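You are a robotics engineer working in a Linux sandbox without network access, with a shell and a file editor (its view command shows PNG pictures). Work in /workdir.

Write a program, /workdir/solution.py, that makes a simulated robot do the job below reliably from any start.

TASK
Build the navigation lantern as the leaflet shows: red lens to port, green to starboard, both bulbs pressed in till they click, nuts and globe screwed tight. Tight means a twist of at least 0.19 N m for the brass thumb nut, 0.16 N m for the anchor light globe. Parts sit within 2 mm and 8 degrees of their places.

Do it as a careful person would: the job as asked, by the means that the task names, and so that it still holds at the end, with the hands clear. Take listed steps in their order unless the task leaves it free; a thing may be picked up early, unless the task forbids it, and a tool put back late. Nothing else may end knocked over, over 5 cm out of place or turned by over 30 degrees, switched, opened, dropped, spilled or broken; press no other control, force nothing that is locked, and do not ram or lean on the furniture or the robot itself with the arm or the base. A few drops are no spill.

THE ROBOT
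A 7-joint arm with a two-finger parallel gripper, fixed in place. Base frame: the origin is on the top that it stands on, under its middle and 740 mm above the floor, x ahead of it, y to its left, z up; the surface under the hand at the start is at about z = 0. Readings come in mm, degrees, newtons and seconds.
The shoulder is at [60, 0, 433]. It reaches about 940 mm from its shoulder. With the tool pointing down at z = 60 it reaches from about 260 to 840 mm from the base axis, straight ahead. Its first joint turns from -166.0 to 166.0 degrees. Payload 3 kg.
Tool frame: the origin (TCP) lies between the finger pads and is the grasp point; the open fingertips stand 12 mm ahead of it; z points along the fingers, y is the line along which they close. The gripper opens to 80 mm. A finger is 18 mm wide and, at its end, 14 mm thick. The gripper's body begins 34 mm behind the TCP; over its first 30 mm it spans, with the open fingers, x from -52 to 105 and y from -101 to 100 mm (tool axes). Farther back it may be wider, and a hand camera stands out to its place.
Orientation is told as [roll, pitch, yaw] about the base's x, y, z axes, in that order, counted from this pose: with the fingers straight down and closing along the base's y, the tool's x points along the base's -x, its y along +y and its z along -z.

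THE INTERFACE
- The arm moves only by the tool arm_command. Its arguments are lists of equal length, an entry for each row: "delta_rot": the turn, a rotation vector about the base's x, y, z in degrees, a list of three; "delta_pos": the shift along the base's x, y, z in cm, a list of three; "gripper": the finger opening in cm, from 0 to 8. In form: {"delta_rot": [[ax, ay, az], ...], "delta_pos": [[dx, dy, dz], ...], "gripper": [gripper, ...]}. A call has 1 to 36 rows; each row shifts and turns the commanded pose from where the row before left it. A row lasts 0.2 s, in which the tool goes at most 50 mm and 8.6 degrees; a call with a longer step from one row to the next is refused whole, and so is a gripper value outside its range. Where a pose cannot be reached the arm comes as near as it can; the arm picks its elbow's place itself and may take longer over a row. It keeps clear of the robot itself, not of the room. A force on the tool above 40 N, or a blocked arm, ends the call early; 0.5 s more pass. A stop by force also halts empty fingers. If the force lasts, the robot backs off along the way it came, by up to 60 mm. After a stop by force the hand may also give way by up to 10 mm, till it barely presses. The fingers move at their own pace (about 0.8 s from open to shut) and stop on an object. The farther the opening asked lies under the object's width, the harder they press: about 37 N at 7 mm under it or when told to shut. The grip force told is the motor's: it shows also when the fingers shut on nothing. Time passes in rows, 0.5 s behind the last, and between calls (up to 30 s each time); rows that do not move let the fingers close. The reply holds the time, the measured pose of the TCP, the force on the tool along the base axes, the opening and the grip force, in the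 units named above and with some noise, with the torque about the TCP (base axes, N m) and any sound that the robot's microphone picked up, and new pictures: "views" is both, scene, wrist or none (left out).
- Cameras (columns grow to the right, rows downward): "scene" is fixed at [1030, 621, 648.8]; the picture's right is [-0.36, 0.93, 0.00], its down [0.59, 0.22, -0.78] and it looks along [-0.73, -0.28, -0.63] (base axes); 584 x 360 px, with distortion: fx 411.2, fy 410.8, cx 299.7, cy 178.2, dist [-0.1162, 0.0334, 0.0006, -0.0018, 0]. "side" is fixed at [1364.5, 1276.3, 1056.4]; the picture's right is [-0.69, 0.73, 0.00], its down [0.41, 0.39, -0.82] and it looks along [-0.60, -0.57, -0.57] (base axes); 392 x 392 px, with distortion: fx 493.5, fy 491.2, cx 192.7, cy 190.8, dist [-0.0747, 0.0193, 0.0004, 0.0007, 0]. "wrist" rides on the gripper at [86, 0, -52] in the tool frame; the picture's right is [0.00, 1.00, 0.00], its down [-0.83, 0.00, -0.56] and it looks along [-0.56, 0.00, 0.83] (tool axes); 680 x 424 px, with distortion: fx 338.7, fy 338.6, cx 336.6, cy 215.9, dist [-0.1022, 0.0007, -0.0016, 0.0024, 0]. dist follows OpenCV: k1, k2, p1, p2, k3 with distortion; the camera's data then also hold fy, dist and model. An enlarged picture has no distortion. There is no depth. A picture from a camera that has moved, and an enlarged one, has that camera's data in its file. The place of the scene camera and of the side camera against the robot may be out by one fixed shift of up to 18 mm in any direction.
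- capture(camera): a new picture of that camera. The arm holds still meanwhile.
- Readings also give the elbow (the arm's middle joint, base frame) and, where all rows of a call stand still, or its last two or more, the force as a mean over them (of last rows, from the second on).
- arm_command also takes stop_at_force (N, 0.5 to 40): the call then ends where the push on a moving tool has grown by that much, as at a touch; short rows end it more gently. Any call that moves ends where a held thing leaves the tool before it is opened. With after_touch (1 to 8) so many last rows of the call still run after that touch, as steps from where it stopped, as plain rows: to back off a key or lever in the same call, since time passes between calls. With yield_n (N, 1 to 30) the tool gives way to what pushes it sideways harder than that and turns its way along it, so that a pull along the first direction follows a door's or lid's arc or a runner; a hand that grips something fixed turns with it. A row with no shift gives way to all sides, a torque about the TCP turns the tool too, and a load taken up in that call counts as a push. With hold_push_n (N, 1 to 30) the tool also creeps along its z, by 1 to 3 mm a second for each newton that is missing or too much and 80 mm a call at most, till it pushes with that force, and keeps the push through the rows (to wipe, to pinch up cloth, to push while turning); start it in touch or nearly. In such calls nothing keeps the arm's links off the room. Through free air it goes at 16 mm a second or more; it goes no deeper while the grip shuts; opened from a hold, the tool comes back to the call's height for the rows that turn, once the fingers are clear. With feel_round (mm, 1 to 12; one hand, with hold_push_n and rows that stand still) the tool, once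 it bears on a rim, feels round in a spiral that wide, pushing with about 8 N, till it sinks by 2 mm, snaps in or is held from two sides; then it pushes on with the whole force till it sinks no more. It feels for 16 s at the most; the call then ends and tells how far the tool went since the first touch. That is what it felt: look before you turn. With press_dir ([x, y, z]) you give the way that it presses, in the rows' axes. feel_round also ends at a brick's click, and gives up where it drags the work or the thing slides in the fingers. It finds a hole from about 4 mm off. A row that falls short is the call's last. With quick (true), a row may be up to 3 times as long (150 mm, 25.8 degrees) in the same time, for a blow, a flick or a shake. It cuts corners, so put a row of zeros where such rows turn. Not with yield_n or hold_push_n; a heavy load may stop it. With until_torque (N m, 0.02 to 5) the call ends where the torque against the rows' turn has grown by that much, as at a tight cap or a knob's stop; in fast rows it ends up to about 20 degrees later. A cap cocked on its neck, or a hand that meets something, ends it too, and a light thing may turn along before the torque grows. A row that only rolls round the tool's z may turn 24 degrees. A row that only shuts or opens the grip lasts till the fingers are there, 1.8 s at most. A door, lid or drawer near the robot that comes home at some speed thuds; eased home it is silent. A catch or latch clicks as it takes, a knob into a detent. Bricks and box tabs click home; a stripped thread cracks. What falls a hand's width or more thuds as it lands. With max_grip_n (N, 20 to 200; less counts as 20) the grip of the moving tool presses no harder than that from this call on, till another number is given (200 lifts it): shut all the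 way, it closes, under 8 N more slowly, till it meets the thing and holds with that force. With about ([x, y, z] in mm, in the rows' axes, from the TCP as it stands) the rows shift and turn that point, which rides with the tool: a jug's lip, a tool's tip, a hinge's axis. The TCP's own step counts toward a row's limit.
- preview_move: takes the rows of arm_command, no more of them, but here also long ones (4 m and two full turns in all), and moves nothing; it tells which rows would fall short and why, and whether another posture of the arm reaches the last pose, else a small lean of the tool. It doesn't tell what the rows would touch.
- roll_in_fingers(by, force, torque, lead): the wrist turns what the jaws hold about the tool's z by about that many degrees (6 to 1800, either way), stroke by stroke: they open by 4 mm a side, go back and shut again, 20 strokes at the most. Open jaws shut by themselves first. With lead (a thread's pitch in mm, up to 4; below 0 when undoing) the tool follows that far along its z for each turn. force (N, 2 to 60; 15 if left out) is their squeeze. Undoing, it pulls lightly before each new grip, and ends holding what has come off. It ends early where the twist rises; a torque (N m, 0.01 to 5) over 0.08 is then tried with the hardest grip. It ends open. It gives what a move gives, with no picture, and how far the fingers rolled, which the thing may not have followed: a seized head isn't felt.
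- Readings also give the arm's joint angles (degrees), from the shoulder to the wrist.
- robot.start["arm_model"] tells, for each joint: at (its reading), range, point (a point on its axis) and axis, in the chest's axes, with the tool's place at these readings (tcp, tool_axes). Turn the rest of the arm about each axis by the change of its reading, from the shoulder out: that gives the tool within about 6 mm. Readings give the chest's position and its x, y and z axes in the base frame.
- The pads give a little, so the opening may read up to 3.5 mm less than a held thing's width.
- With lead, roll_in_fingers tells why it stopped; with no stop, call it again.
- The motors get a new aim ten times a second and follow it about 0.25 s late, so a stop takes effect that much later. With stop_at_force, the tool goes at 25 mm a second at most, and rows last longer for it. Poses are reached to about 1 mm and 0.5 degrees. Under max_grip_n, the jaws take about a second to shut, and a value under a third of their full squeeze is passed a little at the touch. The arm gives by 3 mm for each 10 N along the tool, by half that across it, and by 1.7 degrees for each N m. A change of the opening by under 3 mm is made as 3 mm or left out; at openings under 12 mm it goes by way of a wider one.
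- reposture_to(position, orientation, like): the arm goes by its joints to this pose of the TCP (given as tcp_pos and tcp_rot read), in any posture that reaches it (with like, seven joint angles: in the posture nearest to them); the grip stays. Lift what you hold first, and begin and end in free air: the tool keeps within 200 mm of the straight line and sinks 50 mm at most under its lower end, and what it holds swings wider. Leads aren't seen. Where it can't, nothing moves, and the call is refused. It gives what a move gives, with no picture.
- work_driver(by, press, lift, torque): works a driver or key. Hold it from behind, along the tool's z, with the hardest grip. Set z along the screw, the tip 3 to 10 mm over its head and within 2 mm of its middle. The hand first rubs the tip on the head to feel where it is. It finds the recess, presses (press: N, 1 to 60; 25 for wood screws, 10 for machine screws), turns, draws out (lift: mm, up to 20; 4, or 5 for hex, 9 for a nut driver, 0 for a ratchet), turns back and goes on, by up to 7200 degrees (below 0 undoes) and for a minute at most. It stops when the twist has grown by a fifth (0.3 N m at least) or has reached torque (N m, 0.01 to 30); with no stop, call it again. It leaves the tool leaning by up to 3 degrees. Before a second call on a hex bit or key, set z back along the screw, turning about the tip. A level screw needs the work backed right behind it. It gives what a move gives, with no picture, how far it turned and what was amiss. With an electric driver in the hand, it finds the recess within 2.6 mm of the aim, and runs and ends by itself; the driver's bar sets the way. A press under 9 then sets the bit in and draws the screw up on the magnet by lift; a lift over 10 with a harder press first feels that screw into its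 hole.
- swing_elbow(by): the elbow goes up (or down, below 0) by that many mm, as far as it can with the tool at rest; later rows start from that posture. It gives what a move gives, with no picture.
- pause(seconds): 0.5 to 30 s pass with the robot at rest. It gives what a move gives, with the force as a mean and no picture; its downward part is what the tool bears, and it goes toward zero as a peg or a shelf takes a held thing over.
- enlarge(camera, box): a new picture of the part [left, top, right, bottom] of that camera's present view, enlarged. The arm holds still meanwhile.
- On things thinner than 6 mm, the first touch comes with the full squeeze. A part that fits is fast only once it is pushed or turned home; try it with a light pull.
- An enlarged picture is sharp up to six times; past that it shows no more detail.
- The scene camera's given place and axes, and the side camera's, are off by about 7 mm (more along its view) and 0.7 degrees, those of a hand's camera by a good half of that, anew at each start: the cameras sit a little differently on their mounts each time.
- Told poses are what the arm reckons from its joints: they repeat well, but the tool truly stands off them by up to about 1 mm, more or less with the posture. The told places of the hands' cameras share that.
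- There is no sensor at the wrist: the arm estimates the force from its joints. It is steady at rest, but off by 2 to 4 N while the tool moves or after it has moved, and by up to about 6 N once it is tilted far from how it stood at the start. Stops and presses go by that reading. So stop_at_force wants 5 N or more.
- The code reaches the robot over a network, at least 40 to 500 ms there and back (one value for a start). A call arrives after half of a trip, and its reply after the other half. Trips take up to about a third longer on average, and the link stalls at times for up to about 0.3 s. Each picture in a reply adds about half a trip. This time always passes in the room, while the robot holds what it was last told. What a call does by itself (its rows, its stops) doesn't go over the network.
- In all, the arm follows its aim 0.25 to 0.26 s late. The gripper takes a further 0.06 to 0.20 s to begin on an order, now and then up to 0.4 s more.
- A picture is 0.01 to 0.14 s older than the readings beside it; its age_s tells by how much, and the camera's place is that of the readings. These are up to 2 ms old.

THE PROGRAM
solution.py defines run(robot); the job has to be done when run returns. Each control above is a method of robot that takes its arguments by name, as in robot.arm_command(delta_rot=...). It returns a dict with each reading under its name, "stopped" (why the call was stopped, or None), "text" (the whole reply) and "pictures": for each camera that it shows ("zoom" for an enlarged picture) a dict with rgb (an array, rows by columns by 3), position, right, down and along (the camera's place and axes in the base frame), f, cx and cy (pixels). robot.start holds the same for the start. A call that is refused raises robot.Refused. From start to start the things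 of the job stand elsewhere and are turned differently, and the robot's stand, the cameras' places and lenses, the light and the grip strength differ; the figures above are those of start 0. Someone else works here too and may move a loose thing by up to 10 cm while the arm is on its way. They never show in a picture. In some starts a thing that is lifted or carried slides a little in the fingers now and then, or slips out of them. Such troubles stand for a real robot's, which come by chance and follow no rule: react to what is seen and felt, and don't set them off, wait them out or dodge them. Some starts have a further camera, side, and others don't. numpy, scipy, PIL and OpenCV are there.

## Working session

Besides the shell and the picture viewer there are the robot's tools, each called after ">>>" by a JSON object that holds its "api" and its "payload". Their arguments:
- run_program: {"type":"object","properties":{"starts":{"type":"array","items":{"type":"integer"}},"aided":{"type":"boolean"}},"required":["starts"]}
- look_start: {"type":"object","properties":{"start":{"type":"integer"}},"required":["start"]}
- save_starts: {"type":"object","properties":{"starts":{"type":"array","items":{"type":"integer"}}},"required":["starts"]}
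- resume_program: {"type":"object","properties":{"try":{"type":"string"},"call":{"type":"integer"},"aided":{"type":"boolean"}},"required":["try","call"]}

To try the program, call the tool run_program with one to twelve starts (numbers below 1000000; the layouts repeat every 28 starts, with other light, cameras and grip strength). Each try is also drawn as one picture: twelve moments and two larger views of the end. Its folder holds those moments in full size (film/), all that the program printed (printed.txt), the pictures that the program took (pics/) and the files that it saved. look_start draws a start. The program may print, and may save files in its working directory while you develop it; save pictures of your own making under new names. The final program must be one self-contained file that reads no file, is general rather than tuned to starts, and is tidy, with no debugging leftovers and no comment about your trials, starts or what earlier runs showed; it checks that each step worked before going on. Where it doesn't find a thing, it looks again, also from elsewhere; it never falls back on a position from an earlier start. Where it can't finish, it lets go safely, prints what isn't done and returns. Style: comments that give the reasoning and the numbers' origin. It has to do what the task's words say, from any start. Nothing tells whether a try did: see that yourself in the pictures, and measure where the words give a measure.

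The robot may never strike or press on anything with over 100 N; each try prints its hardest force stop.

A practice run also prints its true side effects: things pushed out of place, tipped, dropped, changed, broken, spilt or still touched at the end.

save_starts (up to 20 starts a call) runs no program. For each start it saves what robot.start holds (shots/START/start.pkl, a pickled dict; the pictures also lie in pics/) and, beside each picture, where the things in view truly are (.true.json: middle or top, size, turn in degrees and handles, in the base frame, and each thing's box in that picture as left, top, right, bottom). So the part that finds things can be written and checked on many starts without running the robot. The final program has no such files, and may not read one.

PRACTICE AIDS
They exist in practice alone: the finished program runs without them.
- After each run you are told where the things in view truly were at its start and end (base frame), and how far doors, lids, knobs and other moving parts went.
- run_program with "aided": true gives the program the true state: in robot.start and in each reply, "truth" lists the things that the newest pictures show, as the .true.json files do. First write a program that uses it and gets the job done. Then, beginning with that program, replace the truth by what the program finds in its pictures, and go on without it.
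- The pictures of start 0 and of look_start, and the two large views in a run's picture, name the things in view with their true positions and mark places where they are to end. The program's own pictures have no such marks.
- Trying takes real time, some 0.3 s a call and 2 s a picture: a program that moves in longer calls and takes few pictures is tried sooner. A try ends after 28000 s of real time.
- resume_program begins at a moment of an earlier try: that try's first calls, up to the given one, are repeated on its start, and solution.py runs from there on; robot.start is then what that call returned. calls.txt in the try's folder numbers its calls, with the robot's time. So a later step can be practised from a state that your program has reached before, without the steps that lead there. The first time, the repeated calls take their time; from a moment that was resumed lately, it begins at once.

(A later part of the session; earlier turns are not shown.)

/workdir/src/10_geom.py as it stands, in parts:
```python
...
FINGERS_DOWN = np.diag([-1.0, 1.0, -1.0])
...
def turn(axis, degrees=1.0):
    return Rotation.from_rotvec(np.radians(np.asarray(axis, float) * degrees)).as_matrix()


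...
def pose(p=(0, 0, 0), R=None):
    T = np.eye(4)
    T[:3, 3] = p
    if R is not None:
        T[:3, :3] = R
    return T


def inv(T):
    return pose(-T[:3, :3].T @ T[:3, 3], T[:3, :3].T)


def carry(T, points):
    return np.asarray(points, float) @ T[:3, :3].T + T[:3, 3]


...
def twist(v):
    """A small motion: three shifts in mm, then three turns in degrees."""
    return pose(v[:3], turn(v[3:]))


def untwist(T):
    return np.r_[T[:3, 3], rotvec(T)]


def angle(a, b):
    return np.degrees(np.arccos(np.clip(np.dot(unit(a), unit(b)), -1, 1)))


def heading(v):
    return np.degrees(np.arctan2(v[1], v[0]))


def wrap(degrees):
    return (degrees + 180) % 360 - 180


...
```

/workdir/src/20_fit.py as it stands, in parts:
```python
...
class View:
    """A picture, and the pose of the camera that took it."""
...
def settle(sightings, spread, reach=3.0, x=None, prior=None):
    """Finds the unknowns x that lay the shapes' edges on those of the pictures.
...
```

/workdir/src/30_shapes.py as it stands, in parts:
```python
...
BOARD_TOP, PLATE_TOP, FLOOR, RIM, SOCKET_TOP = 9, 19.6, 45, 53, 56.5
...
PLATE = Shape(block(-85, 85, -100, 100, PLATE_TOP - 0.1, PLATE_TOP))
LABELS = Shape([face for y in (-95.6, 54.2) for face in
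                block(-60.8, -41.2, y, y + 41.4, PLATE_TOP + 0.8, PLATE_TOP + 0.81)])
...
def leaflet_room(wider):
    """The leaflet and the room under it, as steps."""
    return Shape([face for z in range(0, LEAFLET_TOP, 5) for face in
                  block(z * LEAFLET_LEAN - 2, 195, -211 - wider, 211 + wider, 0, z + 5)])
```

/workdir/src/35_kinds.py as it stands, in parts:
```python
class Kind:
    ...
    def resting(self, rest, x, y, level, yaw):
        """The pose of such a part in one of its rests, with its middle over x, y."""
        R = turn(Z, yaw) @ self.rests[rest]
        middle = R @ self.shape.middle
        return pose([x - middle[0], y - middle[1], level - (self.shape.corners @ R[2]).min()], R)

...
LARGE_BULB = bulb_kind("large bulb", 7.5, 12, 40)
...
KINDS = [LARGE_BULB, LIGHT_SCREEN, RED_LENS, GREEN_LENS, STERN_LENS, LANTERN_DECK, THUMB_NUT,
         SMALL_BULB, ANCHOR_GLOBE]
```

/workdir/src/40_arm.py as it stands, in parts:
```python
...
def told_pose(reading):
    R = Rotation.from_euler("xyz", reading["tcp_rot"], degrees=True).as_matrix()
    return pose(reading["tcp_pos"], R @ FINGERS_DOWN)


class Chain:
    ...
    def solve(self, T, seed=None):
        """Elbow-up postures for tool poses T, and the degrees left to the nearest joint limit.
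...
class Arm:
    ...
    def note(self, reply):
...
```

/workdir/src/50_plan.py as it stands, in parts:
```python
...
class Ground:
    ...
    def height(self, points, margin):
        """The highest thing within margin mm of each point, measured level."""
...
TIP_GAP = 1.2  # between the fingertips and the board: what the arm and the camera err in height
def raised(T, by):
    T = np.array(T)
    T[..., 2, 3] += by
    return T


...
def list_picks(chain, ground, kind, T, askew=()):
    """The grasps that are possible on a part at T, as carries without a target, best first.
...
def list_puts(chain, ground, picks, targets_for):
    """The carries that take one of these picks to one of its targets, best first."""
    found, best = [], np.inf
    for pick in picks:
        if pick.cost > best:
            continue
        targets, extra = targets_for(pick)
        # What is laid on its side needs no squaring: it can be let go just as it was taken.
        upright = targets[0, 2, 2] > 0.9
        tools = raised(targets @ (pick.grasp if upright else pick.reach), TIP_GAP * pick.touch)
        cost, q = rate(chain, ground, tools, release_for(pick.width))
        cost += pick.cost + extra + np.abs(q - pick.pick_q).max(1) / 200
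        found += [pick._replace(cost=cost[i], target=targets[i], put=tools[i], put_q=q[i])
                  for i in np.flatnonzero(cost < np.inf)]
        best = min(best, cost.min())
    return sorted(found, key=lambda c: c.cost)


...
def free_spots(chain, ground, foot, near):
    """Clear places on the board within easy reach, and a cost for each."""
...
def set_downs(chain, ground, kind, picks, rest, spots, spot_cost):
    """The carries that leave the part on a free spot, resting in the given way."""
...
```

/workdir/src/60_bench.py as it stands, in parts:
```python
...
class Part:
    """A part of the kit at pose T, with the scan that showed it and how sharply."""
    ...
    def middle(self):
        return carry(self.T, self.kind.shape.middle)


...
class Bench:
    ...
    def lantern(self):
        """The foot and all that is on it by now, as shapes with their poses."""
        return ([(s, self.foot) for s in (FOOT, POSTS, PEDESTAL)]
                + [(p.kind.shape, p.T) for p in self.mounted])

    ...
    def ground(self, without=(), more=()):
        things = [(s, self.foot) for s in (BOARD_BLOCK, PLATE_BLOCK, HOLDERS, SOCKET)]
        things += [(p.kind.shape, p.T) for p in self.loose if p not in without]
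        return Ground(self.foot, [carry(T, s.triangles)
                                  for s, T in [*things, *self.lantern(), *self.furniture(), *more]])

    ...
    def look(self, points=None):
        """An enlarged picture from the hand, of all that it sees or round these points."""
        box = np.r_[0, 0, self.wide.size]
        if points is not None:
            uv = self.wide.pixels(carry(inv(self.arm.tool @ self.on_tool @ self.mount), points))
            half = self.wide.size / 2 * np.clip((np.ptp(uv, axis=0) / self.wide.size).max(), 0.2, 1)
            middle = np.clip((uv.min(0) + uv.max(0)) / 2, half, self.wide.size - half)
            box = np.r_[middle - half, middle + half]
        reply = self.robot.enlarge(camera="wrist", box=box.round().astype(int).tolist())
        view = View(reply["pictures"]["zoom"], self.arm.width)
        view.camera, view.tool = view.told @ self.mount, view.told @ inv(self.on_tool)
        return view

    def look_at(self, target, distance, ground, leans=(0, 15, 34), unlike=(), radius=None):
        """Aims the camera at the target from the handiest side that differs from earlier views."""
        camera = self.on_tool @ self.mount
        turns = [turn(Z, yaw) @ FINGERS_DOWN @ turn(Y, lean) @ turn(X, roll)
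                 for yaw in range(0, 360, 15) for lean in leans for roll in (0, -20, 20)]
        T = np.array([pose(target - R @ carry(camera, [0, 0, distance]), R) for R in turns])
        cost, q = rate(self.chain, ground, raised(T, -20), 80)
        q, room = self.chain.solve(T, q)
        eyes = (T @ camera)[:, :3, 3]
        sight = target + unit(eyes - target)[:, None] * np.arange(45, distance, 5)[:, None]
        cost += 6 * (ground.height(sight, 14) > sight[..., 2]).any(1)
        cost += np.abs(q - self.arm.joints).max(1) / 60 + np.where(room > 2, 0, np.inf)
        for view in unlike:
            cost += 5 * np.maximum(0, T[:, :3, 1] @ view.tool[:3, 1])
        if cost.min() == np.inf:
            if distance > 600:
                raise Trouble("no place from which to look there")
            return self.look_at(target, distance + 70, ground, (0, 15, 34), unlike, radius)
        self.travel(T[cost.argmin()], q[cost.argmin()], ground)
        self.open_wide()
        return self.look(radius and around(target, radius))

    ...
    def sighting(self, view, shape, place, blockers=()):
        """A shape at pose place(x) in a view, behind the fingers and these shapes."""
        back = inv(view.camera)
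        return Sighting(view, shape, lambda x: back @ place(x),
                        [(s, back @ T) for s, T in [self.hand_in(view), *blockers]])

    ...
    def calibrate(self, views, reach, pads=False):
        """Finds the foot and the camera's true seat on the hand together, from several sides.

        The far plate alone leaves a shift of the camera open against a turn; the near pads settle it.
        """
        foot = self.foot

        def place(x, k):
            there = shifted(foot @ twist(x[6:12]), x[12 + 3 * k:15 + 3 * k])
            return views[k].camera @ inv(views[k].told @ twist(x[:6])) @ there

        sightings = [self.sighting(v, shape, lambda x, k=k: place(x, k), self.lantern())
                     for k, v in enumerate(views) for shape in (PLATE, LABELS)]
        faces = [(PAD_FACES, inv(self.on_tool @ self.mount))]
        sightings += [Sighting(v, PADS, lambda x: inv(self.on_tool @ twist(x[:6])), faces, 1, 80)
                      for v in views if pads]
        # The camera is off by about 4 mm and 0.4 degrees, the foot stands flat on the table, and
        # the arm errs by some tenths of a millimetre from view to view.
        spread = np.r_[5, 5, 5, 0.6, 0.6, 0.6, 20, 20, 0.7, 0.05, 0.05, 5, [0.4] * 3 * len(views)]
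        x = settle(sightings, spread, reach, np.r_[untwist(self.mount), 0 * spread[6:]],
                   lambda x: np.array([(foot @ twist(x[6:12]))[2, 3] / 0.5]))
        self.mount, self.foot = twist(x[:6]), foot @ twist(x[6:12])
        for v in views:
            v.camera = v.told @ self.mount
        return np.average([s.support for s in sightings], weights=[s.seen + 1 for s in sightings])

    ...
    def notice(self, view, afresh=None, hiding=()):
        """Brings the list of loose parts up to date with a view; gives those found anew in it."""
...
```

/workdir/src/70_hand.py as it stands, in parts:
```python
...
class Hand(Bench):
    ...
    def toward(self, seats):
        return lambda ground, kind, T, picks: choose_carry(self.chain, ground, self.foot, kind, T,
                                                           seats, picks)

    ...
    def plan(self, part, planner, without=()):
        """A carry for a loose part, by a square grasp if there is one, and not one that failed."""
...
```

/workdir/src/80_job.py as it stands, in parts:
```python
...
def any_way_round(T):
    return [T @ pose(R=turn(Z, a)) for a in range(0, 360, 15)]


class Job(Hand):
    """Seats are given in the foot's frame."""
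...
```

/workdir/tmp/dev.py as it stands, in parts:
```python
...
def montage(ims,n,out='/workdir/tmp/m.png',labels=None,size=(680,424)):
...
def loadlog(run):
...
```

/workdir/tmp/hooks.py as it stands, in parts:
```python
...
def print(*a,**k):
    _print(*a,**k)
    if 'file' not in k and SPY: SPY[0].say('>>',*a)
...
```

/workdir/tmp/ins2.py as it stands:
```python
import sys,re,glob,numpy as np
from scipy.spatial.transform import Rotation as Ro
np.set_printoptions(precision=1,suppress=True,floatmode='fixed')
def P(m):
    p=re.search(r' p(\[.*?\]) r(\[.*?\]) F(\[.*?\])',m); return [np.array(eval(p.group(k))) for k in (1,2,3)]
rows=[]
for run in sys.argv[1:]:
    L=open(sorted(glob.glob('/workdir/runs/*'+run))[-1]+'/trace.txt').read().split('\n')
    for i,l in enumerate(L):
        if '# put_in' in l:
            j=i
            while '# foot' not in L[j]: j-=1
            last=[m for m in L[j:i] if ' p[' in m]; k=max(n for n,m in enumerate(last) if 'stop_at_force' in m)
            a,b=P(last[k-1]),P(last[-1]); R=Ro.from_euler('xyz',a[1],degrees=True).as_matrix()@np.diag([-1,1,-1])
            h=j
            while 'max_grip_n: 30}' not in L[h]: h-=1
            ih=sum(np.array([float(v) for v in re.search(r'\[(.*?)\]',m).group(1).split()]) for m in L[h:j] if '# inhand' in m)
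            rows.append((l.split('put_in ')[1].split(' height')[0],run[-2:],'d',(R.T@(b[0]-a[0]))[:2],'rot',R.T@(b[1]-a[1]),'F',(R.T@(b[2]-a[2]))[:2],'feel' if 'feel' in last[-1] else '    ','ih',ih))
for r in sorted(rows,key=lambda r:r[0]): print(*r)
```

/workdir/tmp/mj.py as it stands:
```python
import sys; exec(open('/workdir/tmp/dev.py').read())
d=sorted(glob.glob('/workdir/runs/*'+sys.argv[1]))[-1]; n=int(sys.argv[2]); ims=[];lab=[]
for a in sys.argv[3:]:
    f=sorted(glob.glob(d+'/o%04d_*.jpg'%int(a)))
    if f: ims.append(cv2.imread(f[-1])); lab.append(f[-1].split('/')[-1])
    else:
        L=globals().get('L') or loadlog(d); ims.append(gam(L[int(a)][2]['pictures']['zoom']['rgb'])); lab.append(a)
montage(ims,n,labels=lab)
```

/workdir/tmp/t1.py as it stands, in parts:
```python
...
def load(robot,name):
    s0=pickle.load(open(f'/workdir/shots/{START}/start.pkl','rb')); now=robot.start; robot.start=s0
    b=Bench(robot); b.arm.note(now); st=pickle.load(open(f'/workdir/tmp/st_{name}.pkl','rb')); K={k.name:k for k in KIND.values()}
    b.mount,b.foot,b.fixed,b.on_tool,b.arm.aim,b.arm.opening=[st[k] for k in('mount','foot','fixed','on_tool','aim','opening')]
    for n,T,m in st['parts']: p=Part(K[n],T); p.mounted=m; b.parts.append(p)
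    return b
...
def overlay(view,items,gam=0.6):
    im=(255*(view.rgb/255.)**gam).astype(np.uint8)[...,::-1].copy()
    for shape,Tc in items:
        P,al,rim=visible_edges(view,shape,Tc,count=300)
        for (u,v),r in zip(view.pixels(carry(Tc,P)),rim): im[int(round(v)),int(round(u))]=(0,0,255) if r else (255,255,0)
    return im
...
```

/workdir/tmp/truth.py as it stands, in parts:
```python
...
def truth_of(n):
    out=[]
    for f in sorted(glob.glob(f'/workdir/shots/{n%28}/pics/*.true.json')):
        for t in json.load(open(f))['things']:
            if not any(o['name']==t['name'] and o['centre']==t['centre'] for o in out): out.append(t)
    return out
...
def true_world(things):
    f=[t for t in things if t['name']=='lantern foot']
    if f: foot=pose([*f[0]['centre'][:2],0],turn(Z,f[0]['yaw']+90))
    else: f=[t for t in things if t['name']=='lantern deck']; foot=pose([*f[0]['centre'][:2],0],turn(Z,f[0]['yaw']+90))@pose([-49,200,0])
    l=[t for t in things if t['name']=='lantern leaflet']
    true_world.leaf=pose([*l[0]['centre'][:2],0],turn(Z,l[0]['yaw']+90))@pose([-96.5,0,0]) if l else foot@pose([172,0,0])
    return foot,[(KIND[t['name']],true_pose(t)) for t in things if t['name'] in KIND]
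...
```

```bash
cd /workdir && cat > tmp/chk4.py <<'E'
exec(open('/workdir/tmp/dev.py').read())
for run in sys.argv[1:]:
    L=loadlog(run); E=[]; P=[]; tool=None
    for i,e in enumerate(L[:330]):
        if e[2] and 'tcp_pos' in e[2]:
            T=told_pose(e[2])
            if e[0]=='arm_command' and not np.any(e[1]['delta_pos']) and np.abs(e[1]['delta_rot']).max()<1e-6 and L[i-1][0]=='enlarge': E.append((T-tool)[:3,3])
            if e[0]=='reposture_to': P.append(np.r_[T[:3,3]-e[1]['position'],np.array(e[2]['tcp_rot'])-e[1]['orientation']])
            tool=T
    E=np.array(E); P=np.array(P); P[:,3:]=wrap(P[:,3:]); print(run,len(E),'settle sd',E.std(0),'max',abs(E).max(0),'| jump err sd',P.std(0),'mean',P.mean(0))
E
python tmp/chk4.py 025_start4 025_start2 025_start1; ./trc 025_start2 76 92 | cut -c1-190
```

```text
025_start4 17 settle sd [0.15 0.18 0.27] max [0.3 0.4 0.7] | jump err sd [0.34 0.3  0.31 0.14 0.16 0.16] mean [-0.04 -0.   -0.09  0.    0.01  0.02]
025_start2 14 settle sd [0.26 0.22 0.34] max [0.9 0.7 1. ] | jump err sd [0.33 0.37 0.32 0.16 0.14 0.14] mean [ 0.   -0.07 -0.03  0.   -0.03  0.02]
025_start1 13 settle sd [0.46 0.17 0.18] max [1.2 0.5 0.3] | jump err sd [0.47 0.31 0.33 0.16 0.13 0.14] mean [-0.07  0.08 -0.    0.01 -0.   -0.03]
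76 {n: 4,d: [0.0,0.0,60.0],g: 0.0} -> t166 p[177.1,349.0,103.6] r[0.1,-0.1,-91.8] F[0.0,0.1,0.7] w5.0 g36.6  
77 LOOK [193,237,494,424]
   # inhand screen 1.00 [-1.7  0.  -1.1 -0.2  0.2  0.1] w 5.0
78 JUMP -> t170 p[310.2,421.4,171.9] r[-0.2,-0.2,112.5] F[-0.2,-1.0,2.0] w5.0 g36.8  
79 LOOK [189,240,484,424]
   # inhand screen 1.00 [ 1.2  0.1 -0.8  0.1 -0.9 -0.4] w 5.0
80 LOOK [0,0,680,424]
   # foot [-0.12 -0.02 -0.29 -0.02 -0.02 -0.04]
81 {n: 1,d: [0.2,-0.4,0.0],r: [-0.6,-0.4,-0.3],g: 0.0} -> t171 p[310.3,421.0,171.6] r[-0.3,0.7,112.1] F[-0.4,-1.5,2.6] w5.0 g36.8  
82 {n: 17,d: [0.0,0.0,-81.2],g: 0.0,stop_at_force: 8} -> t175 p[310.1,421.2,90.6] r[-0.3,0.7,112.2] F[-1.0,1.2,0.0] w5.0 g36.9  
83 {n: 10,d: [0.0,0.0,-14.0],g: 0.0,stop_at_force: 8} -> t176 p[310.1,421.4,86.6] r[-0.3,0.7,112.2] F[-1.2,1.7,-0.4] w5.0 g37.1 STOP@5
84 {n: 2,d: [0.0,0.0,0.0],g: 0.0,hold_push_n: 8,feel_round: 2.5} -> t181 p[308.1,423.2,79.9] r[-0.4,0.2,112.3] F[-0.1,-0.3,1.1] w5.0 g36.8 stopped in row 2: it sank and bears again, or is he
   # put_in screen height -0.3 calls 5
85 {n: 1,d: [0.0,0.0,0.0],g: 13.0} -> t182 p[308.1,423.2,79.9] r[-0.4,0.2,112.3] F[0.3,-0.5,0.5] w13.0 g0.1  
86 {n: 3,d: [0.0,0.0,45.0],g: 13.0} -> t183 p[307.9,423.2,125.0] r[-0.4,0.2,112.2] F[-0.6,1.5,0.6] w13.0 g0.1  
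87 LOOK [205,170,463,330]
   # sits screen 1.00 [ 0.1  0.6 -1.3  0.1  0.4 -0.1]
   # DONE 2 set the port screen in t183 real 315
   # STATE 3 call 87
88 {n: 1,d: [0.0,0.0,15.0],g: 13.0} -> t184 p[308.0,423.0,139.7] r[-0.4,0.2,112.2] F[-1.0,2.5,0.0] w13.0 g0.1  
89 JUMP -> t186 p[381.8,581.9,138.0] r[0.0,0.1,75.0] F[-0.5,0.6,1.8] w13.0 g0.0  
90 {n: 1,d: [0.0,0.0,0.0],g: 80.0} -> t188 p[381.7,581.5,137.8] r[0.2,0.0,75.0] F[-0.5,0.2,2.3] w80.0 g0.0  
91 LOOK [57,24,640,388]
   # notice 1.4s ['screen r0 [387.8,596.9,31.8] s1.8'] gone ['screen']
   # plan 0.1s screen cost 1.4 final True w5 o17 T0 tilt 0>0 to [309.0,365.2,45.4] r0
92 JUMP -> t192 p[385.8,598.4,105.5] r[-0.1,0.1,146.3] F[-1.0,0.0,1.6] w80.0 g0.1  
```

```bash
cd /workdir
./trc 025_start2 | awk '/# DONE 11 /,0' | head -24 | cut -c1-210; ./trc 025_start6 | grep '#' | head -12 | cut -c1-420
```

```text
   # DONE 11 run the port nut down t586 real 1076
   # STATE 12 call 285
286 {n: 1,d: [0.0,0.0,30.0],g: 80.0} -> t588 p[299.2,446.5,173.3] r[-0.2,-0.1,-15.0] F[-1.2,-0.7,-0.8] w80.0 g0.1  stops so far: 1, the hardest at 40 N
287 JUMP -> t590 p[213.1,120.3,166.8] r[-19.5,34.0,0.3] F[-2.5,1.2,0.2] w80.0 g0.1  stops so far: 1, the hardest at 40 N
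288 {n: 2,d: [0.0,0.0,-60.0],g: 80.0} -> t591 p[212.8,120.2,106.5] r[-19.8,34.2,0.2] F[-1.8,1.4,0.2] w80.0 g0.0  stops so far: 1, the hardest at 40 N
289 LOOK [88,44,633,384]
   # notice 0.7s ['nut r0 [171.1,82.7,15.5] s1.9'] gone ['nut']
   # plan 0.6s nut cost 6.9 final False w25 o37 T0 tilt 37>38 to [331.3,174.6,9.1] r0
290 {n: 1,d: [0.0,0.0,30.0],g: 80.0} -> t593 p[212.8,120.5,136.4] r[-19.7,33.9,0.3] F[-1.2,0.6,1.9] w80.0 g0.1  stops so far: 1, the hardest at 40 N
291 JUMP -> t594 p[171.3,82.5,131.5] r[-3.7,41.5,-2.4] F[-2.0,1.6,-1.7] w80.0 g0.1  stops so far: 1, the hardest at 40 N
292 {n: 2,d: [0.0,0.0,-45.0],r: [3.0,-4.0,0.0],g: 80.0} -> t595 p[171.2,82.1,108.0] r[-0.7,38.1,-0.6] F[-2.8,1.3,-1.8] w80.0 g0.1  out of reach, approached as far as the arm can: row 1 (row 1: the arm would mee
   # >> Trouble: stopped on the way: row 1 (row 1: the arm would meet the robot's body; short by 6.0 mm and 1.0 degrees)
293 {n: 4,d: [0.0,0.0,60.0],r: [-5.9,8.0,-0.0],g: 80.0} -> t596 p[170.9,82.7,143.9] r[-5.4,42.8,-3.6] F[-1.8,1.5,-1.9] w80.0 g0.0  out of reach, approached as far as the arm can: row 3 (row 3: the arm would mee
   # >> Trouble: stopped on the way up: row 3 (row 3: the arm would meet the robot's body; short by 9.0 mm and 2.0 degrees)
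294 {n: 4,d: [0.0,0.0,60.0],r: [-3.0,4.0,-0.0],g: 80.0} -> t597 p[170.9,82.7,143.8] r[-5.4,42.9,-3.6] F[-1.9,1.3,-2.1] w80.0 g0.2  out of reach, approached as far as the arm can: row 1 (row 1: the arm would mee
   # >> Trouble: stopped on the way up: row 1 (row 1: the arm would meet the robot's body; short by 15.0 mm and 2.0 degrees)
295 {n: 4,d: [0.0,0.0,60.0],r: [-3.0,4.0,-0.0],g: 80.0} -> t598 p[170.9,82.6,143.7] r[-5.4,42.9,-3.6] F[-2.0,1.4,-2.0] w80.0 g0.0  out of reach, approached as far as the arm can: row 1 (row 1: the arm would mee
   # >> Trouble: stopped on the way up: row 1 (row 1: the arm would meet the robot's body; short by 15.0 mm and 2.0 degrees)
296 {n: 4,d: [0.0,0.0,60.0],r: [-3.0,4.0,-0.0],g: 80.0} -> t599 p[170.9,82.7,143.8] r[-5.4,42.9,-3.6] F[-1.7,1.3,-1.9] w80.0 g0.1  out of reach, approached as far as the arm can: row 1 (row 1: the arm would mee
   # >> Trouble: stopped on the way up: row 1 (row 1: the arm would meet the robot's body; short by 15.0 mm and 2.0 degrees)
297 {n: 4,d: [0.0,0.0,60.0],r: [-3.0,4.0,-0.0],g: 80.0} -> t600 p[170.9,82.7,143.8] r[-5.4,42.9,-3.6] F[-1.9,1.5,-2.0] w80.0 g0.0  out of reach, approached as far as the arm can: row 1 (row 1: the arm would mee
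   # >> Trouble: stopped on the way up: row 1 (row 1: the arm would meet the robot's body; short by 15.0 mm and 2.0 degrees)
   # >> NOT DONE 12 put the starboard nut on
298 {n: 4,d: [0.0,0.0,60.0],r: [-3.0,4.0,-0.0],g: 80.0} -> t600 p[170.9,82.7,143.8] r[-5.4,42.9,-3.6] F[-1.7,1.6,-2.0] w80.0 g0.0  out of reach, approached as far as the arm can: row 1 (row 1: the arm would mee
   # notice 5.4s ['deck r0 [194.3,230.9,17.9] s0.7', 'globe r0 [73.6,349.4,34.0] s0.9', 'stern lens r0 [457.0,399.6,32.6] s0.1', 'nut r0 [153.6,319.7,16.7] s0.8', 'small bulb r1 [196.3,430.4,18.3] s0.5', 'nut r0 [10.2,398.4,16.4] 
   # notice 2.9s ['stern lens r0 [707.6,324.7,32.1] s0.8', 'large bulb r1 [595.6,164.1,21.6] s0.6', 'green lens r0 [626.1,280.6,32.0] s0.8', 'red lens r0 [703.2,413.7,31.7] s0.9'] gone ['stern lens', 'small bulb']
   # notice 1.6s ['screen r3 [537.6,130.5,24.2] s0.3', 'screen r0 [325.9,390.3,31.9] s1.4'] gone []
   # notice 0.2s [] gone []
   # notice 1.9s ['screen r0 [524.1,149.5,32.3] s0.8', 'nut r0 [241.4,414.6,16.4] s0.9'] gone ['nut', 'screen']
   # notice 1.4s [] gone []
   # DONE 0 find the lantern's foot and its parts t32 real 78
   # STATE 1 call 15
   # notice 2.6s ['green lens r0 [626.7,279.1,31.5] s1.4', 'screen r0 [523.7,147.8,31.1] s1.6', 'large bulb r1 [595.6,164.4,22.0] s1.9'] gone ['large bulb', 'green lens', 'screen']
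   # plan 0.4s large bulb None
   # plan 0.5s large bulb None
   # >> Trouble: the hand can't get at the large bulb
```

```bash
cd /workdir && ./trc 025_start1 | grep -B14 -A3 "did not shut" | cut -c1-200; for r in 1 2 4; do grep -o ' g[0-9.]* ' runs/025_start$r/trace.txt | tr -d ' g' | sort -n | tail -1; done
```

```text
   # DONE 9 run the bow nut down t804 real 1685
   # STATE 10 call 339
340 JUMP -> t807 p[21.0,-300.1,144.9] r[-19.7,0.3,150.0] F[-1.5,-0.7,1.8] w79.9 g0.0  
341 {n: 1,d: [0.0,0.0,-30.0],g: 80.0} -> t808 p[21.1,-300.0,114.7] r[-19.9,0.3,150.0] F[-1.9,-0.9,2.2] w79.9 g0.0  
342 LOOK [118,46,637,370]
   # notice 0.8s ['nut r0 [19.8,-257.0,15.9] s2.0'] gone ['nut']
   # plan 0.3s nut cost 2.6 final True w25 o37 T0 tilt 0>0 to [105.1,-527.3,96.1] r0
343 JUMP -> t811 p[19.6,-256.8,83.7] r[-0.2,0.1,165.2] F[-0.3,-0.8,-0.2] w79.9 g0.1  
344 LOOK [218,141,459,291]
   # notice 0.8s ['nut r0 [20.3,-257.5,17.3] s6.5'] gone ['nut']
345 {n: 1,d: [0.0,0.0,0.0],g: 36.6} -> t815 p[19.6,-257.0,83.6] r[-0.2,0.1,165.2] F[-0.3,-0.8,0.0] w36.6 g0.0  
346 {n: 15,d: [0.5,-0.5,-58.6],g: 36.6,stop_at_force: 8} -> t818 p[20.2,-257.7,24.4] r[-0.2,0.1,165.2] F[-1.2,-1.1,0.5] w36.6 g0.1  
347 {n: 1,d: [0.0,0.0,0.0],g: 0.0,max_grip_n: 30} -> t820 p[20.2,-257.6,24.4] r[-0.2,0.1,165.2] F[-1.2,-1.0,0.4] w0.0 g20.1  
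348 {n: 1,d: [0.0,0.0,0.0],g: 36.6} -> t821 p[20.3,-257.6,24.3] r[-0.2,0.1,165.2] F[-1.1,-1.1,0.3] w37.0 g0.0  
   # >> Trouble: the fingers did not shut on the nut
349 {n: 4,d: [0.0,0.0,60.0],g: 36.6} -> t823 p[20.5,-256.6,84.1] r[-0.2,0.1,165.1] F[-1.6,0.6,1.4] w37.0 g0.0  
350 JUMP -> t824 p[-106.9,-281.7,121.4] r[-0.1,-0.1,134.6] F[-0.9,-0.7,0.6] w37.0 g0.2  
351 {n: 1,d: [0.0,0.0,0.0],g: 80.0} -> t826 p[-107.0,-281.6,121.3] r[-0.1,-0.2,134.8] F[-0.5,-0.7,0.4] w79.5 g0.1  
25.7
40.7
27.9
```

```bash
cd /workdir && grep -n -m1 "stops so far" runs/025_start2/trace.txt | cut -c1-10; n=$(grep -m1 "stops so far" runs/025_start2/trace.txt | cut -d' ' -f1); W=330 ./trc 025_start2 $((n-4)) $((n+2)); grep -ho "at about [0-9.]* N m\|torque asked for  | fingers rolled: [0-9.]*" runs/025_start1/trace.txt | tr '\n' ';'; python - <<'E'
exec(open('/workdir/tmp/dev.py').read())
L=loadlog('025_start2')
for i in range(287,295):
    if 'tcp_pos' in L[i][2]: print(i,L[i][2]['joint angles'],L[i][1].get('like') and np.round(L[i][1]['like']))
print(np.array(L[0][2]['arm_model']['range']).T)
E
```

```text
264:183 ar
179 JUMP -> t343 p[360.5,195.0,86.5] r[0.4,-0.2,-30.0] F[0.2,2.0,0.7] w79.9 g0.0  
180 LOOK [0,0,680,424]
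   # notice 1.7s ['deck r0 [369.4,194.9,17.0] s1.6'] gone ['deck']
181 {n: 1,d: [0.0,0.0,0.0],g: 52.0} -> t346 p[360.5,195.0,86.4] r[0.4,-0.2,-30.0] F[0.3,2.2,0.7] w53.5 g0.1  
182 {n: 16,d: [-0.1,0.4,-60.4],r: [-0.0,0.1,-0.0],g: 52.0,stop_at_force: 8} -> t350 p[360.8,195.7,26.3] r[0.2,-0.1,-30.0] F[-1.3,0.6,2.4] w53.5 g0.0  
183 {n: 1,d: [0.0,0.0,0.0],g: 0.0,max_grip_n: 30} -> t352 p[360.4,195.7,26.2] r[0.0,-0.1,-30.0] F[-0.8,1.1,-0.2] w40.6 g27.7 stopped in row 1: the force on the tool passed its limit at 40 N (the readings are from after the stop); 
184 {n: 4,d: [0.0,0.0,60.0],g: 0.0} -> t353 p[360.7,195.3,86.6] r[0.0,-0.1,-30.0] F[-1.4,-0.5,-1.4] w40.6 g27.9  stops so far: 1, the hardest at 40 N
185 LOOK [0,0,680,424]
   # inhand deck 0.89 [-1.4  0.  -0.1  0.2  0.3 -0.5] w 40.6
287 [39.8, 3.1, -3.1, 165.7, 3.4, 49.8, 27.2] [ 37.   3.   0. 166.   3.  50.  28.]
288 [36.3, 18.1, 0.5, 162.4, 3.7, 38.3, 26.8] None
290 [36.3, 10.6, 0.5, 164.5, 3.3, 43.5, 27.2] None
291 [25.1, 9.4, 0.6, 172.5, 23.3, 39.8, 3.1] [ 26.   9.   0. 173.  23.  40.   3.]
292 [23.7, 15.1, 4.0, 172.6, 31.1, 30.8, -4.1] None
293 [25.5, 6.5, -0.5, 172.4, 20.4, 44.2, 6.3] None
294 [25.5, 6.6, -0.5, 172.4, 20.4, 44.2, 6.2] None
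[[-164.  -99. -164.    6. -164.  -33. -209.]
 [ 164.   99.  164.  174.  164.  179.  119.]]
```

View /workdir/runs/025_start2/film.png

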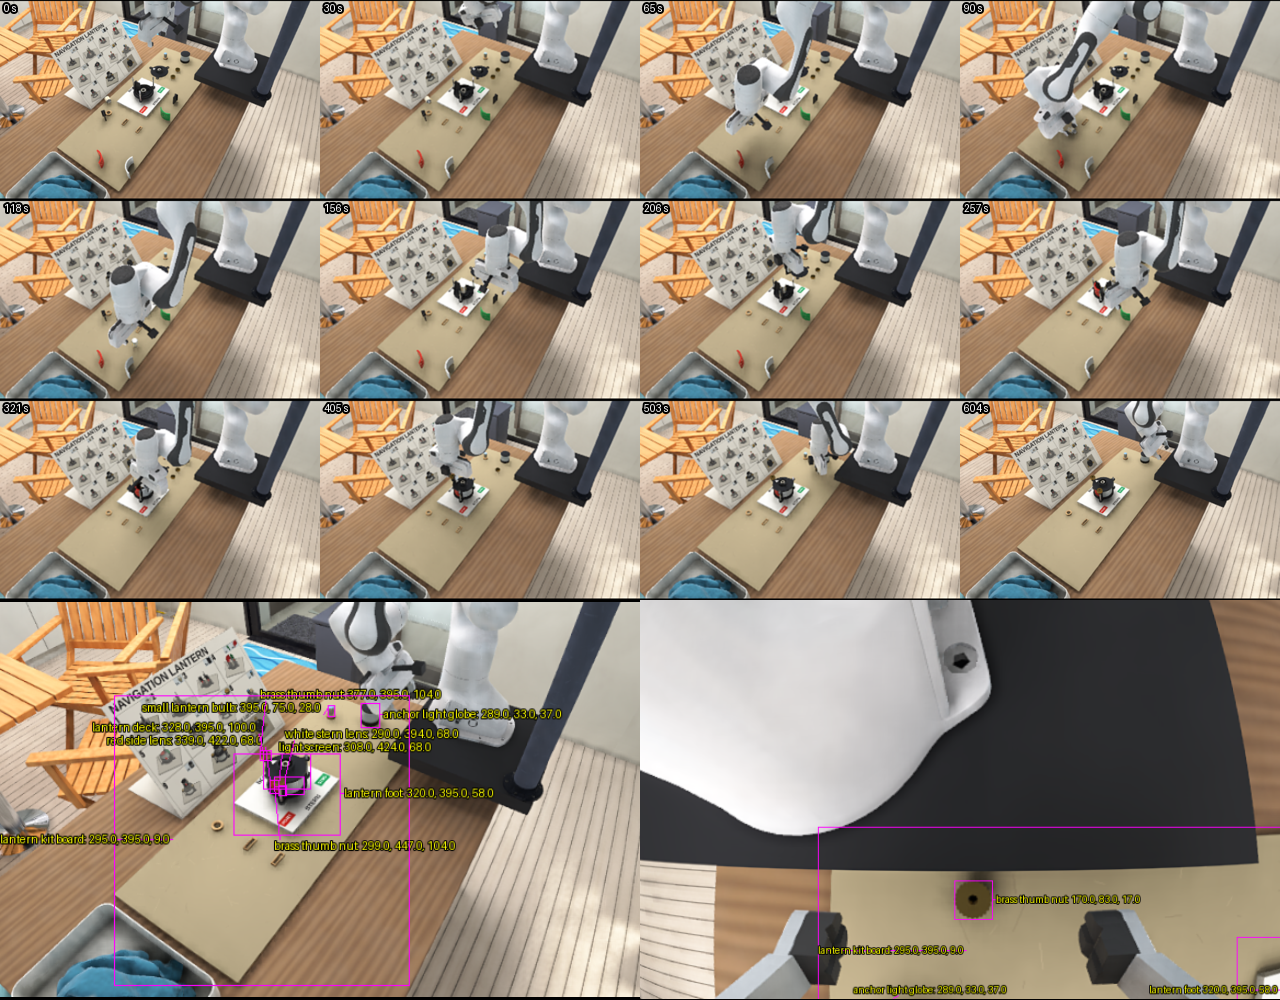

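```bash
cd /workdir && cat > tmp/st.py <<'E'
exec(open('/workdir/tmp/dev.py').read()); exec(open('/workdir/tmp/truth.py').read())
class R_: pass
def state(run,k):
    d=sorted(glob.glob('/workdir/runs/*'+run))[-1]; st=pickle.load(open(d+'/state%02d.pkl'%k,'rb')); r=R_(); r.start=st['start']; b=Job(r); K={k.name:k for k in KINDS}
    b.mount,b.foot,b.khaki,b.on_tool=[st[k] for k in('mount','foot','khaki','on_tool')]; b.leaflet=leaflet_room(3),st['leaf']
    b.loose,b.mounted=[[Part(K[n],T,None,s) for n,T,s in st[x]] for x in('loose','mounted')]
    return b
E
cat > tmp/p6.py <<'E'
exec(open('/workdir/tmp/st.py').read())
b=state('025_start6',1); print('leaf',untwist(inv(b.foot)@b.leaflet[1])); F,parts=true_world(truth_of(6)); print(untwist(inv(F)@true_world.leaf))
p=[p for p in b.loose if p.kind is LARGE_BULB][0]; U=[T for k,T in parts if k is LARGE_BULB][0]; print(p.T[:3,2],U[:3,2],carry(inv(b.foot),p.middle()))
g=b.ground([p]); print([len(list_picks(b.chain,g,p.kind,T,a)) for T in (p.T,U) for a in ((),(-15,15,-30,30,-45,45))])
for r in (200,205,210,220): print(r,b.chain.solve(pose([60+r,0,60],FINGERS_DOWN)))
E
python tmp/p6.py; ls runs/025_start6/o*notice* | tail -8 | head -3; python tmp/mj.py 025_start6 2 18 21
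```

```text
leaf [173.93  22.96   0.99   0.08   0.17  -3.  ]
[175.63  23.05   0.     0.     0.    -3.  ]
[-0.21 -0.98  0.  ] [ 0.98 -0.19  0.  ] [114.7  200.78  21.  ]
[15, 62, 5, 74]
200 (array([[  0.04,  38.1 ,   0.  , 176.13,  -0.  , -34.25,   0.04]]), array([-4.25]))
205 (array([[  0.04,  37.48,   0.  , 175.63,  -0.  , -33.13,   0.04]]), array([-3.13]))
210 (array([[  0.04,  36.9 ,   0.  , 175.11,  -0.  , -32.03,   0.03]]), array([-2.03]))
220 (array([[  0.04,  35.85,   0.  , 174.04,  -0.  , -29.9 ,   0.03]]), array([-0.04]))
runs/025_start6/o0015_notice838.jpg
runs/025_start6/o0015_notice914.jpg
runs/025_start6/o0017_notice812.jpgTraceback (most recent call last):
  File "/workdir/tmp/mj.py", line 7, in <module>
    L=globals().get('L') or loadlog(d); ims.append(gam(L[int(a)][2]['pictures']['zoom']['rgb'])); lab.append(a)
                                                       ~~~~~~~~~~~~~~~~~~~~~~~~^^^^^^^^
KeyError: 'zoom'
```

```bash
cd /workdir && cat > tmp/p6.py <<'E'
exec(open('/workdir/tmp/st.py').read())
b=state('025_start6',1); seats=b.foot@any_way_round(pose([0,0,FLOOR]))
p=[p for p in b.loose if p.kind is LARGE_BULB][0]; g=b.ground([p]); picks=list_picks(b.chain,g,p.kind,p.T)
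print([(round(c.cost,1),c.width,round(angle((p.T@c.reach)[:3,2],-Z))) for c in picks])
spots,sc=free_spots(b.chain,g,b.foot,p.middle()); print(len(spots),b.foot[2,3],g.height(carry(b.foot,[[0,300,0.]]),42),b.foot[2,3]+BOARD_TOP+1)
for rest in (0,1): print(rest,len(set_downs(b.chain,g,p.kind,picks,rest,spots,sc)))
print(b.plan(p,b.toward(seats)) is not None, len(list_puts(b.chain,g,[c for c in list_picks(b.chain,g,p.kind,p.kind.resting(0,*spots[0],0)) if c.final],lambda c:(seats,0))))
print([(q.kind.name,q.middle().round()) for q in b.loose])
E
python tmp/p6.py
```

```text
[(np.float64(2.4), np.int64(24), 15), (np.float64(2.6), np.int64(24), 30), (np.float64(3.0), np.int64(24), 23), (np.float64(3.2), np.int64(24), 38), (np.float64(4.3), np.int64(24), 15), (np.float64(4.3), np.int64(24), 15), (np.float64(4.5), np.int64(24), 30), (np.float64(4.5), np.int64(24), 30), (np.float64(4.8), np.int64(24), 45), (np.float64(4.9), np.int64(24), 23), (np.float64(4.9), np.int64(24), 23), (np.float64(5.1), np.int64(24), 38), (np.float64(5.1), np.int64(24), 38), (np.float64(6.7), np.int64(24), 45), (np.float64(6.7), np.int64(24), 45)]
22 0.4103119373315474 [54.57] 10.410311937331548
0 0
1 597
True 210
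[('deck', array([194., 231.,  18.])), ('globe', array([ 74., 349.,  34.])), ('nut', array([154., 320.,  17.])), ('small bulb', array([196., 430.,  18.])), ('nut', array([ 10., 398.,  16.])), ('stern lens', array([708., 325.,  32.])), ('large bulb', array([596., 164.,  22.])), ('green lens', array([626., 281.,  32.])), ('red lens', array([703., 414.,  32.])), ('screen', array([326., 390.,  32.])), ('screen', array([524., 150.,  32.])), ('nut', array([241., 415.,  16.]))]
```

```bash
cd /workdir && cat >> tmp/st.py <<'E'
def view_at(b,L,i):
    w=[e[2]['width'] for e in L[:i] if e[2] and 'width' in e[2]][-1]
    v=View(L[i][2]['pictures']['zoom'],w); v.camera=v.told@b.mount; v.tool=v.told@inv(b.on_tool); return v
E
cat > tmp/p6.py <<'E'
exec(open('/workdir/tmp/st.py').read())
b=state('025_start6',1); seats=b.foot@any_way_round(pose([0,0,FLOOR])); L=loadlog('025_start6'); print(untwist(b.foot))
p=[p for p in b.loose if p.kind is LARGE_BULB][0]; print(p.T); v=view_at(b,L,17); f=b.notice(v,p)
p=[p for p in b.loose if p.kind is LARGE_BULB][0]; print(p.T)
g=b.ground([p]); picks=list_picks(b.chain,g,p.kind,p.T)
print(len(picks)); spots,sc=free_spots(b.chain,g,b.foot,p.middle()); print(len(spots))
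for rest in (0,1): print(rest,len(set_downs(b.chain,g,p.kind,picks,rest,spots,sc)))
print(b.plan(p,b.toward(seats)) is not None)
montage([overlay(v,[(q.kind.shape,inv(v.camera)@q.T) for q in f])],1)
E
python tmp/p6.py
```

```text
[394.91 278.89   0.41  -0.03  -0.06 -90.03]
[[ -0.     0.98  -0.21 599.87]
 [ -0.    -0.21  -0.98 183.66]
 [ -1.    -0.     0.    21.56]
 [  0.     0.     0.     1.  ]]
[[ -0.     0.98  -0.18 599.23]
 [ -0.    -0.18  -0.98 184.08]
 [ -1.     0.     0.    21.93]
 [  0.     0.     0.     1.  ]]
15
22
0 0
1 0
False
```

View /workdir/tmp/m.png

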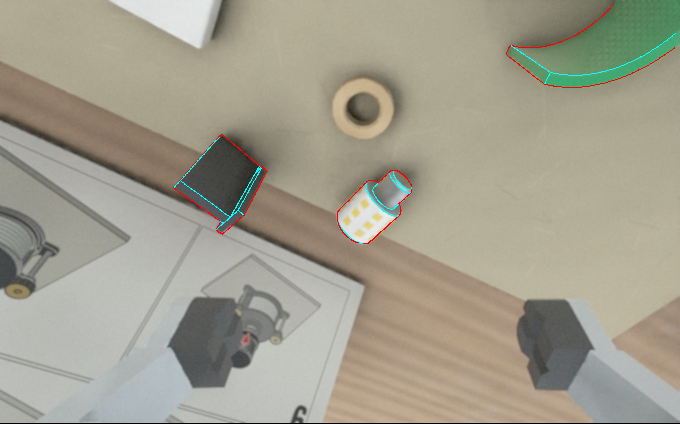

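```bash
cd /workdir && cat > tmp/ed.py <<'E'
def sub(f,a,b,n=1):
    f='/workdir/'+(f if '/' in f else __import__('glob').glob('/workdir/src/'+f+'*')[0][9:])
    s=open(f).read(); assert s.count(a)>=1,(f,a[:60]); open(f,'w').write(s.replace(a,b) if n==0 else s.replace(a,b,n))
def cut(f,a,z,b):
    "replace from the start of a up to (not including) z by b"
    f='/workdir/'+(f if '/' in f else __import__('glob').glob('/workdir/src/'+f+'*')[0][9:])
    s=open(f).read(); i=s.index(a); j=s.index(z,i) if z else len(s); open(f,'w').write(s[:i]+b+s[j:])
E
python - <<'E'
exec(open('/workdir/tmp/ed.py').read())
cut('60','        reply = self.robot.enlarge(','    def look_at','''        self.arm.note(self.robot.pause(seconds=0.5))
        reply = self.robot.enlarge(camera="wrist", box=box.round().astype(int).tolist())
        return self.seen(reply["pictures"]["zoom"])

    def seen(self, picture):
        """The view in a picture from the hand, placed by the tool's reading at rest.

        The picture's own axes are finer than that reading, but its place is a millimetre off it.
        """
        view = View(picture, self.arm.width)
        view.tool = pose(self.arm.tool[:3, 3], (view.told @ inv(self.on_tool))[:3, :3])
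        view.told = view.tool @ self.on_tool
        view.camera = view.told @ self.mount
        return view

''')
sub('60','20, 20, 0.7, 0.05, 0.05, 5, [0.4] * 3 * len(views)]','20, 20, 0.7, 0.001, 0.001, 5, [0.3] * 3 * len(views)]')
sub('50','''        tools = raised(targets @ (pick.grasp if upright else pick.reach), TIP_GAP * pick.touch)
''','''        tools = targets @ (pick.grasp if upright else pick.reach)
        # The part is lowered till it touches, so the fingertips may stay a little higher.
        tools = raised(tools, 0 if pick.final and len(targets) < 25 else 2 * TIP_GAP)
''')
E
cat > tmp/st.py <<'E'
exec(open('/workdir/tmp/dev.py').read()); exec(open('/workdir/tmp/truth.py').read())
class R_: pass
def rundir(run): return sorted(glob.glob('/workdir/runs/*'+run))[-1]
def state(run,k):
    st=pickle.load(open(rundir(run)+'/state%02d.pkl'%k,'rb')); r=R_(); r.start=st['start']; b=Job(r); K={k.name:k for k in KINDS}
    b.mount,b.foot,b.khaki,b.on_tool=[st[k] for k in('mount','foot','khaki','on_tool')]; b.leaflet=leaflet_room(3),st['leaf']
    b.loose,b.mounted=[[Part(K[n],T,None,s) for n,T,s in st[x]] for x in('loose','mounted')]
    return b
def view_at(b,L,i):
    b.arm.note([e[2] for e in L[:i] if e[2] and 'width' in e[2]][-1]); return b.seen(L[i][2]['pictures']['zoom'])
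def recal(run):
    b=state(run,1); L=loadlog(run); V=[view_at(b,L,i) for i,e in enumerate(L[:20]) if e[0]=='enlarge'][1:5]
    b.foot=pose(b.foot[:3,3],turn(Z,heading(b.foot[:3,0]))); b.calibrate(V,5); b.calibrate(V,4,True); return b,L,V
E
cat > tmp/c12.py <<'E'
exec(open('/workdir/tmp/st.py').read())
for run in sys.argv[1:]:
    b,L,V=recal(run); print(run,untwist(b.mount),untwist(b.foot)[[0,1,2,5]]); E=[]
    for i,e in enumerate(L[:300]):
        if e[0]=='enlarge' and e[2]['pictures']['zoom']['f']<345:
            v=view_at(b,L,i)
            if np.linalg.norm((v.tool-b.foot)[:2,3])>80: continue
            S=[b.sighting(v,s,lambda x:b.foot@twist(x),b.lantern()) for s in (PLATE,LABELS)]; x=settle(S,[5,5,5,.1,.1,2],3); d=b.foot[:3,:3]@x[:3]; E.append(np.r_[d,v.tool[:3,:3].T@d,x[5]])
    print(len(E),np.mean(E,0),np.std(E,0))
E
python tmp/c12.py 025_start4 025_start1 025_start2 025_start6 023_start0 023_start3; cat tmp/geo.py
```

```text
025_start4 [-1.79  3.29 -2.53  0.06 -0.1  -0.02] [395.07 280.06   0.62 -89.86]
20 [ 0.4   0.04  0.18 -0.71 -0.24 -0.2   0.01] [0.61 0.5  0.21 0.32 0.34 0.18 0.04]
025_start1 [ 1.25  1.14  0.19  0.13 -0.22 -0.13] [  52.95 -505.82   -0.1  -135.03]
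19 [ 0.06 -0.05  0.26 -0.64  0.   -0.28  0.03] [0.35 0.59 0.35 0.21 0.28 0.24 0.03]
025_start2 [-1.87 -3.83 -2.43  0.4   0.1   0.07] [320.12 395.03   0.34   0.16]
22 [ 0.55 -0.08  0.29 -0.71 -0.14 -0.29  0.  ] [0.46 0.55 0.41 0.52 0.22 0.38 0.04]
025_start6 [ 0.19  7.29 -1.1  -0.29 -0.13 -0.36] [395.21 279.64   0.44 -89.92]
4 [ 0.    0.01  0.07 -0.17  0.09 -0.12 -0.01] [0.26 0.08 0.25 0.18 0.16 0.17 0.04]
023_start0 [ 0.82  1.77  2.2  -0.27 -0.16  0.42] [394.6  279.15  -0.34 -90.31]
7 [-0.14 -0.33  0.34 -0.84 -0.19 -0.51 -0.02] [0.38 1.02 0.44 0.57 0.37 0.41 0.03]
023_start3 [-2.49  4.66  1.52  0.23  0.2   0.  ] [ 319.93 -205.02   -0.07   -0.07]
7 [ 0.14 -0.43  0.11 -0.57 -0.3  -0.13 -0.  ] [0.39 0.63 0.22 0.41 0.42 0.17 0.01]
exec(open('/workdir/tmp/dev.py').read())
def fitgeo(build,names,g0,gs,views,T0,ps,vs=(.4,.4,.4,.04,.04,.04),reach=3,blockers=None,inner=.5,count=500):
    """views: list of (View, T_cam_world). unknown: geometry, pose, per-view"""
    g0=np.array(g0,float); ng=len(g0); n=ng+6+6*len(views)
    spread=np.r_[gs,ps,np.tile(vs,len(views))]; x=np.zeros(n)
    place=lambda x,i: twist(x[ng+6+6*i:ng+12+6*i])@views[i][1]@T0@twist(x[ng:ng+6])
    blur=reach/2
    while True:
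        shs=build(*(g0+x[:ng])); dsh=[build(*(g0+x[:ng]+.002*e)) for e in np.eye(ng)]
        rows=[]; sup=[]
        for i,(v,_) in enumerate(views):
          for m,sh in enumerate(shs):
            bl=[(o,place(x,i)) for o in shs if o is not sh]+([] if blockers is None else [(b,place(x,i)) for b in blockers])
            s=Sighting(v,sh,lambda y:place(x,i)@twist(y),bl,inner=inner,count=count); s.match(np.zeros(6),2.5*blur)
            if not s.seen: continue
            P=s.points; run=sh.end-sh.start; t=np.clip(((P[:,None]-sh.start)*run).sum(2)/(run*run).sum(1),0,1)
            k=np.linalg.norm(sh.start+run*t[...,None]-P[:,None],axis=2).argmin(1); t=t[np.arange(len(P)),k][:,None]
            T=place(x,i); sigma=max(.8,blur*s.scale)
            w=s.worth*np.exp(-.5*(s.offsets/sigma)**2); b=w.argmax(1); ar=np.arange(len(P)); miss=s.offsets[ar,b]; w=np.sqrt(w[ar,b]*np.where(s.rim,1,inner)*100/count)/max(.4,.5*sigma)
            s.equations(np.zeros(6),blur); sup.append(round(float(s.support),2))
            J=np.zeros((len(P),n)); mv=lambda T,P:((v.pixels(carry(T,P))-s.uv)*s.normal).sum(1)
            for j in range(ng): d=dsh[j][m]; J[:,j]=mv(T,d.start[k]*(1-t)+d.end[k]*t)/.002
            for j in list(range(ng,ng+6))+list(range(ng+6+6*i,ng+12+6*i)): J[:,j]=mv(place(x+.01*np.eye(n)[j],i),P)/.01
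            rows.append((J*w[:,None],miss*w))
        rows.append((np.diag(1/spread),-x/spread))
        J=np.vstack([r[0] for r in rows]); x=x+np.linalg.lstsq(J,np.concatenate([r[1] for r in rows]),rcond=None)[0]
        if blur<.08: break
        blur*=.8
    sd=np.sqrt(np.diag(np.linalg.inv(J.T@J)))
    print(', '.join('%s=%.2f(%.2f)'%a for a in zip(names.split(),g0+x[:ng],sd)),'| pose',untwist(T0@twist(x[ng:ng+6])),'support',sup)
    shs=build(*(g0+x[:ng]))
    fitgeo.T=[place(x,i) for i in range(len(views))]
    return [overlay(v,[(sh,place(x,i)) for sh in shs]) for i,(v,_) in enumerate(views)]
```

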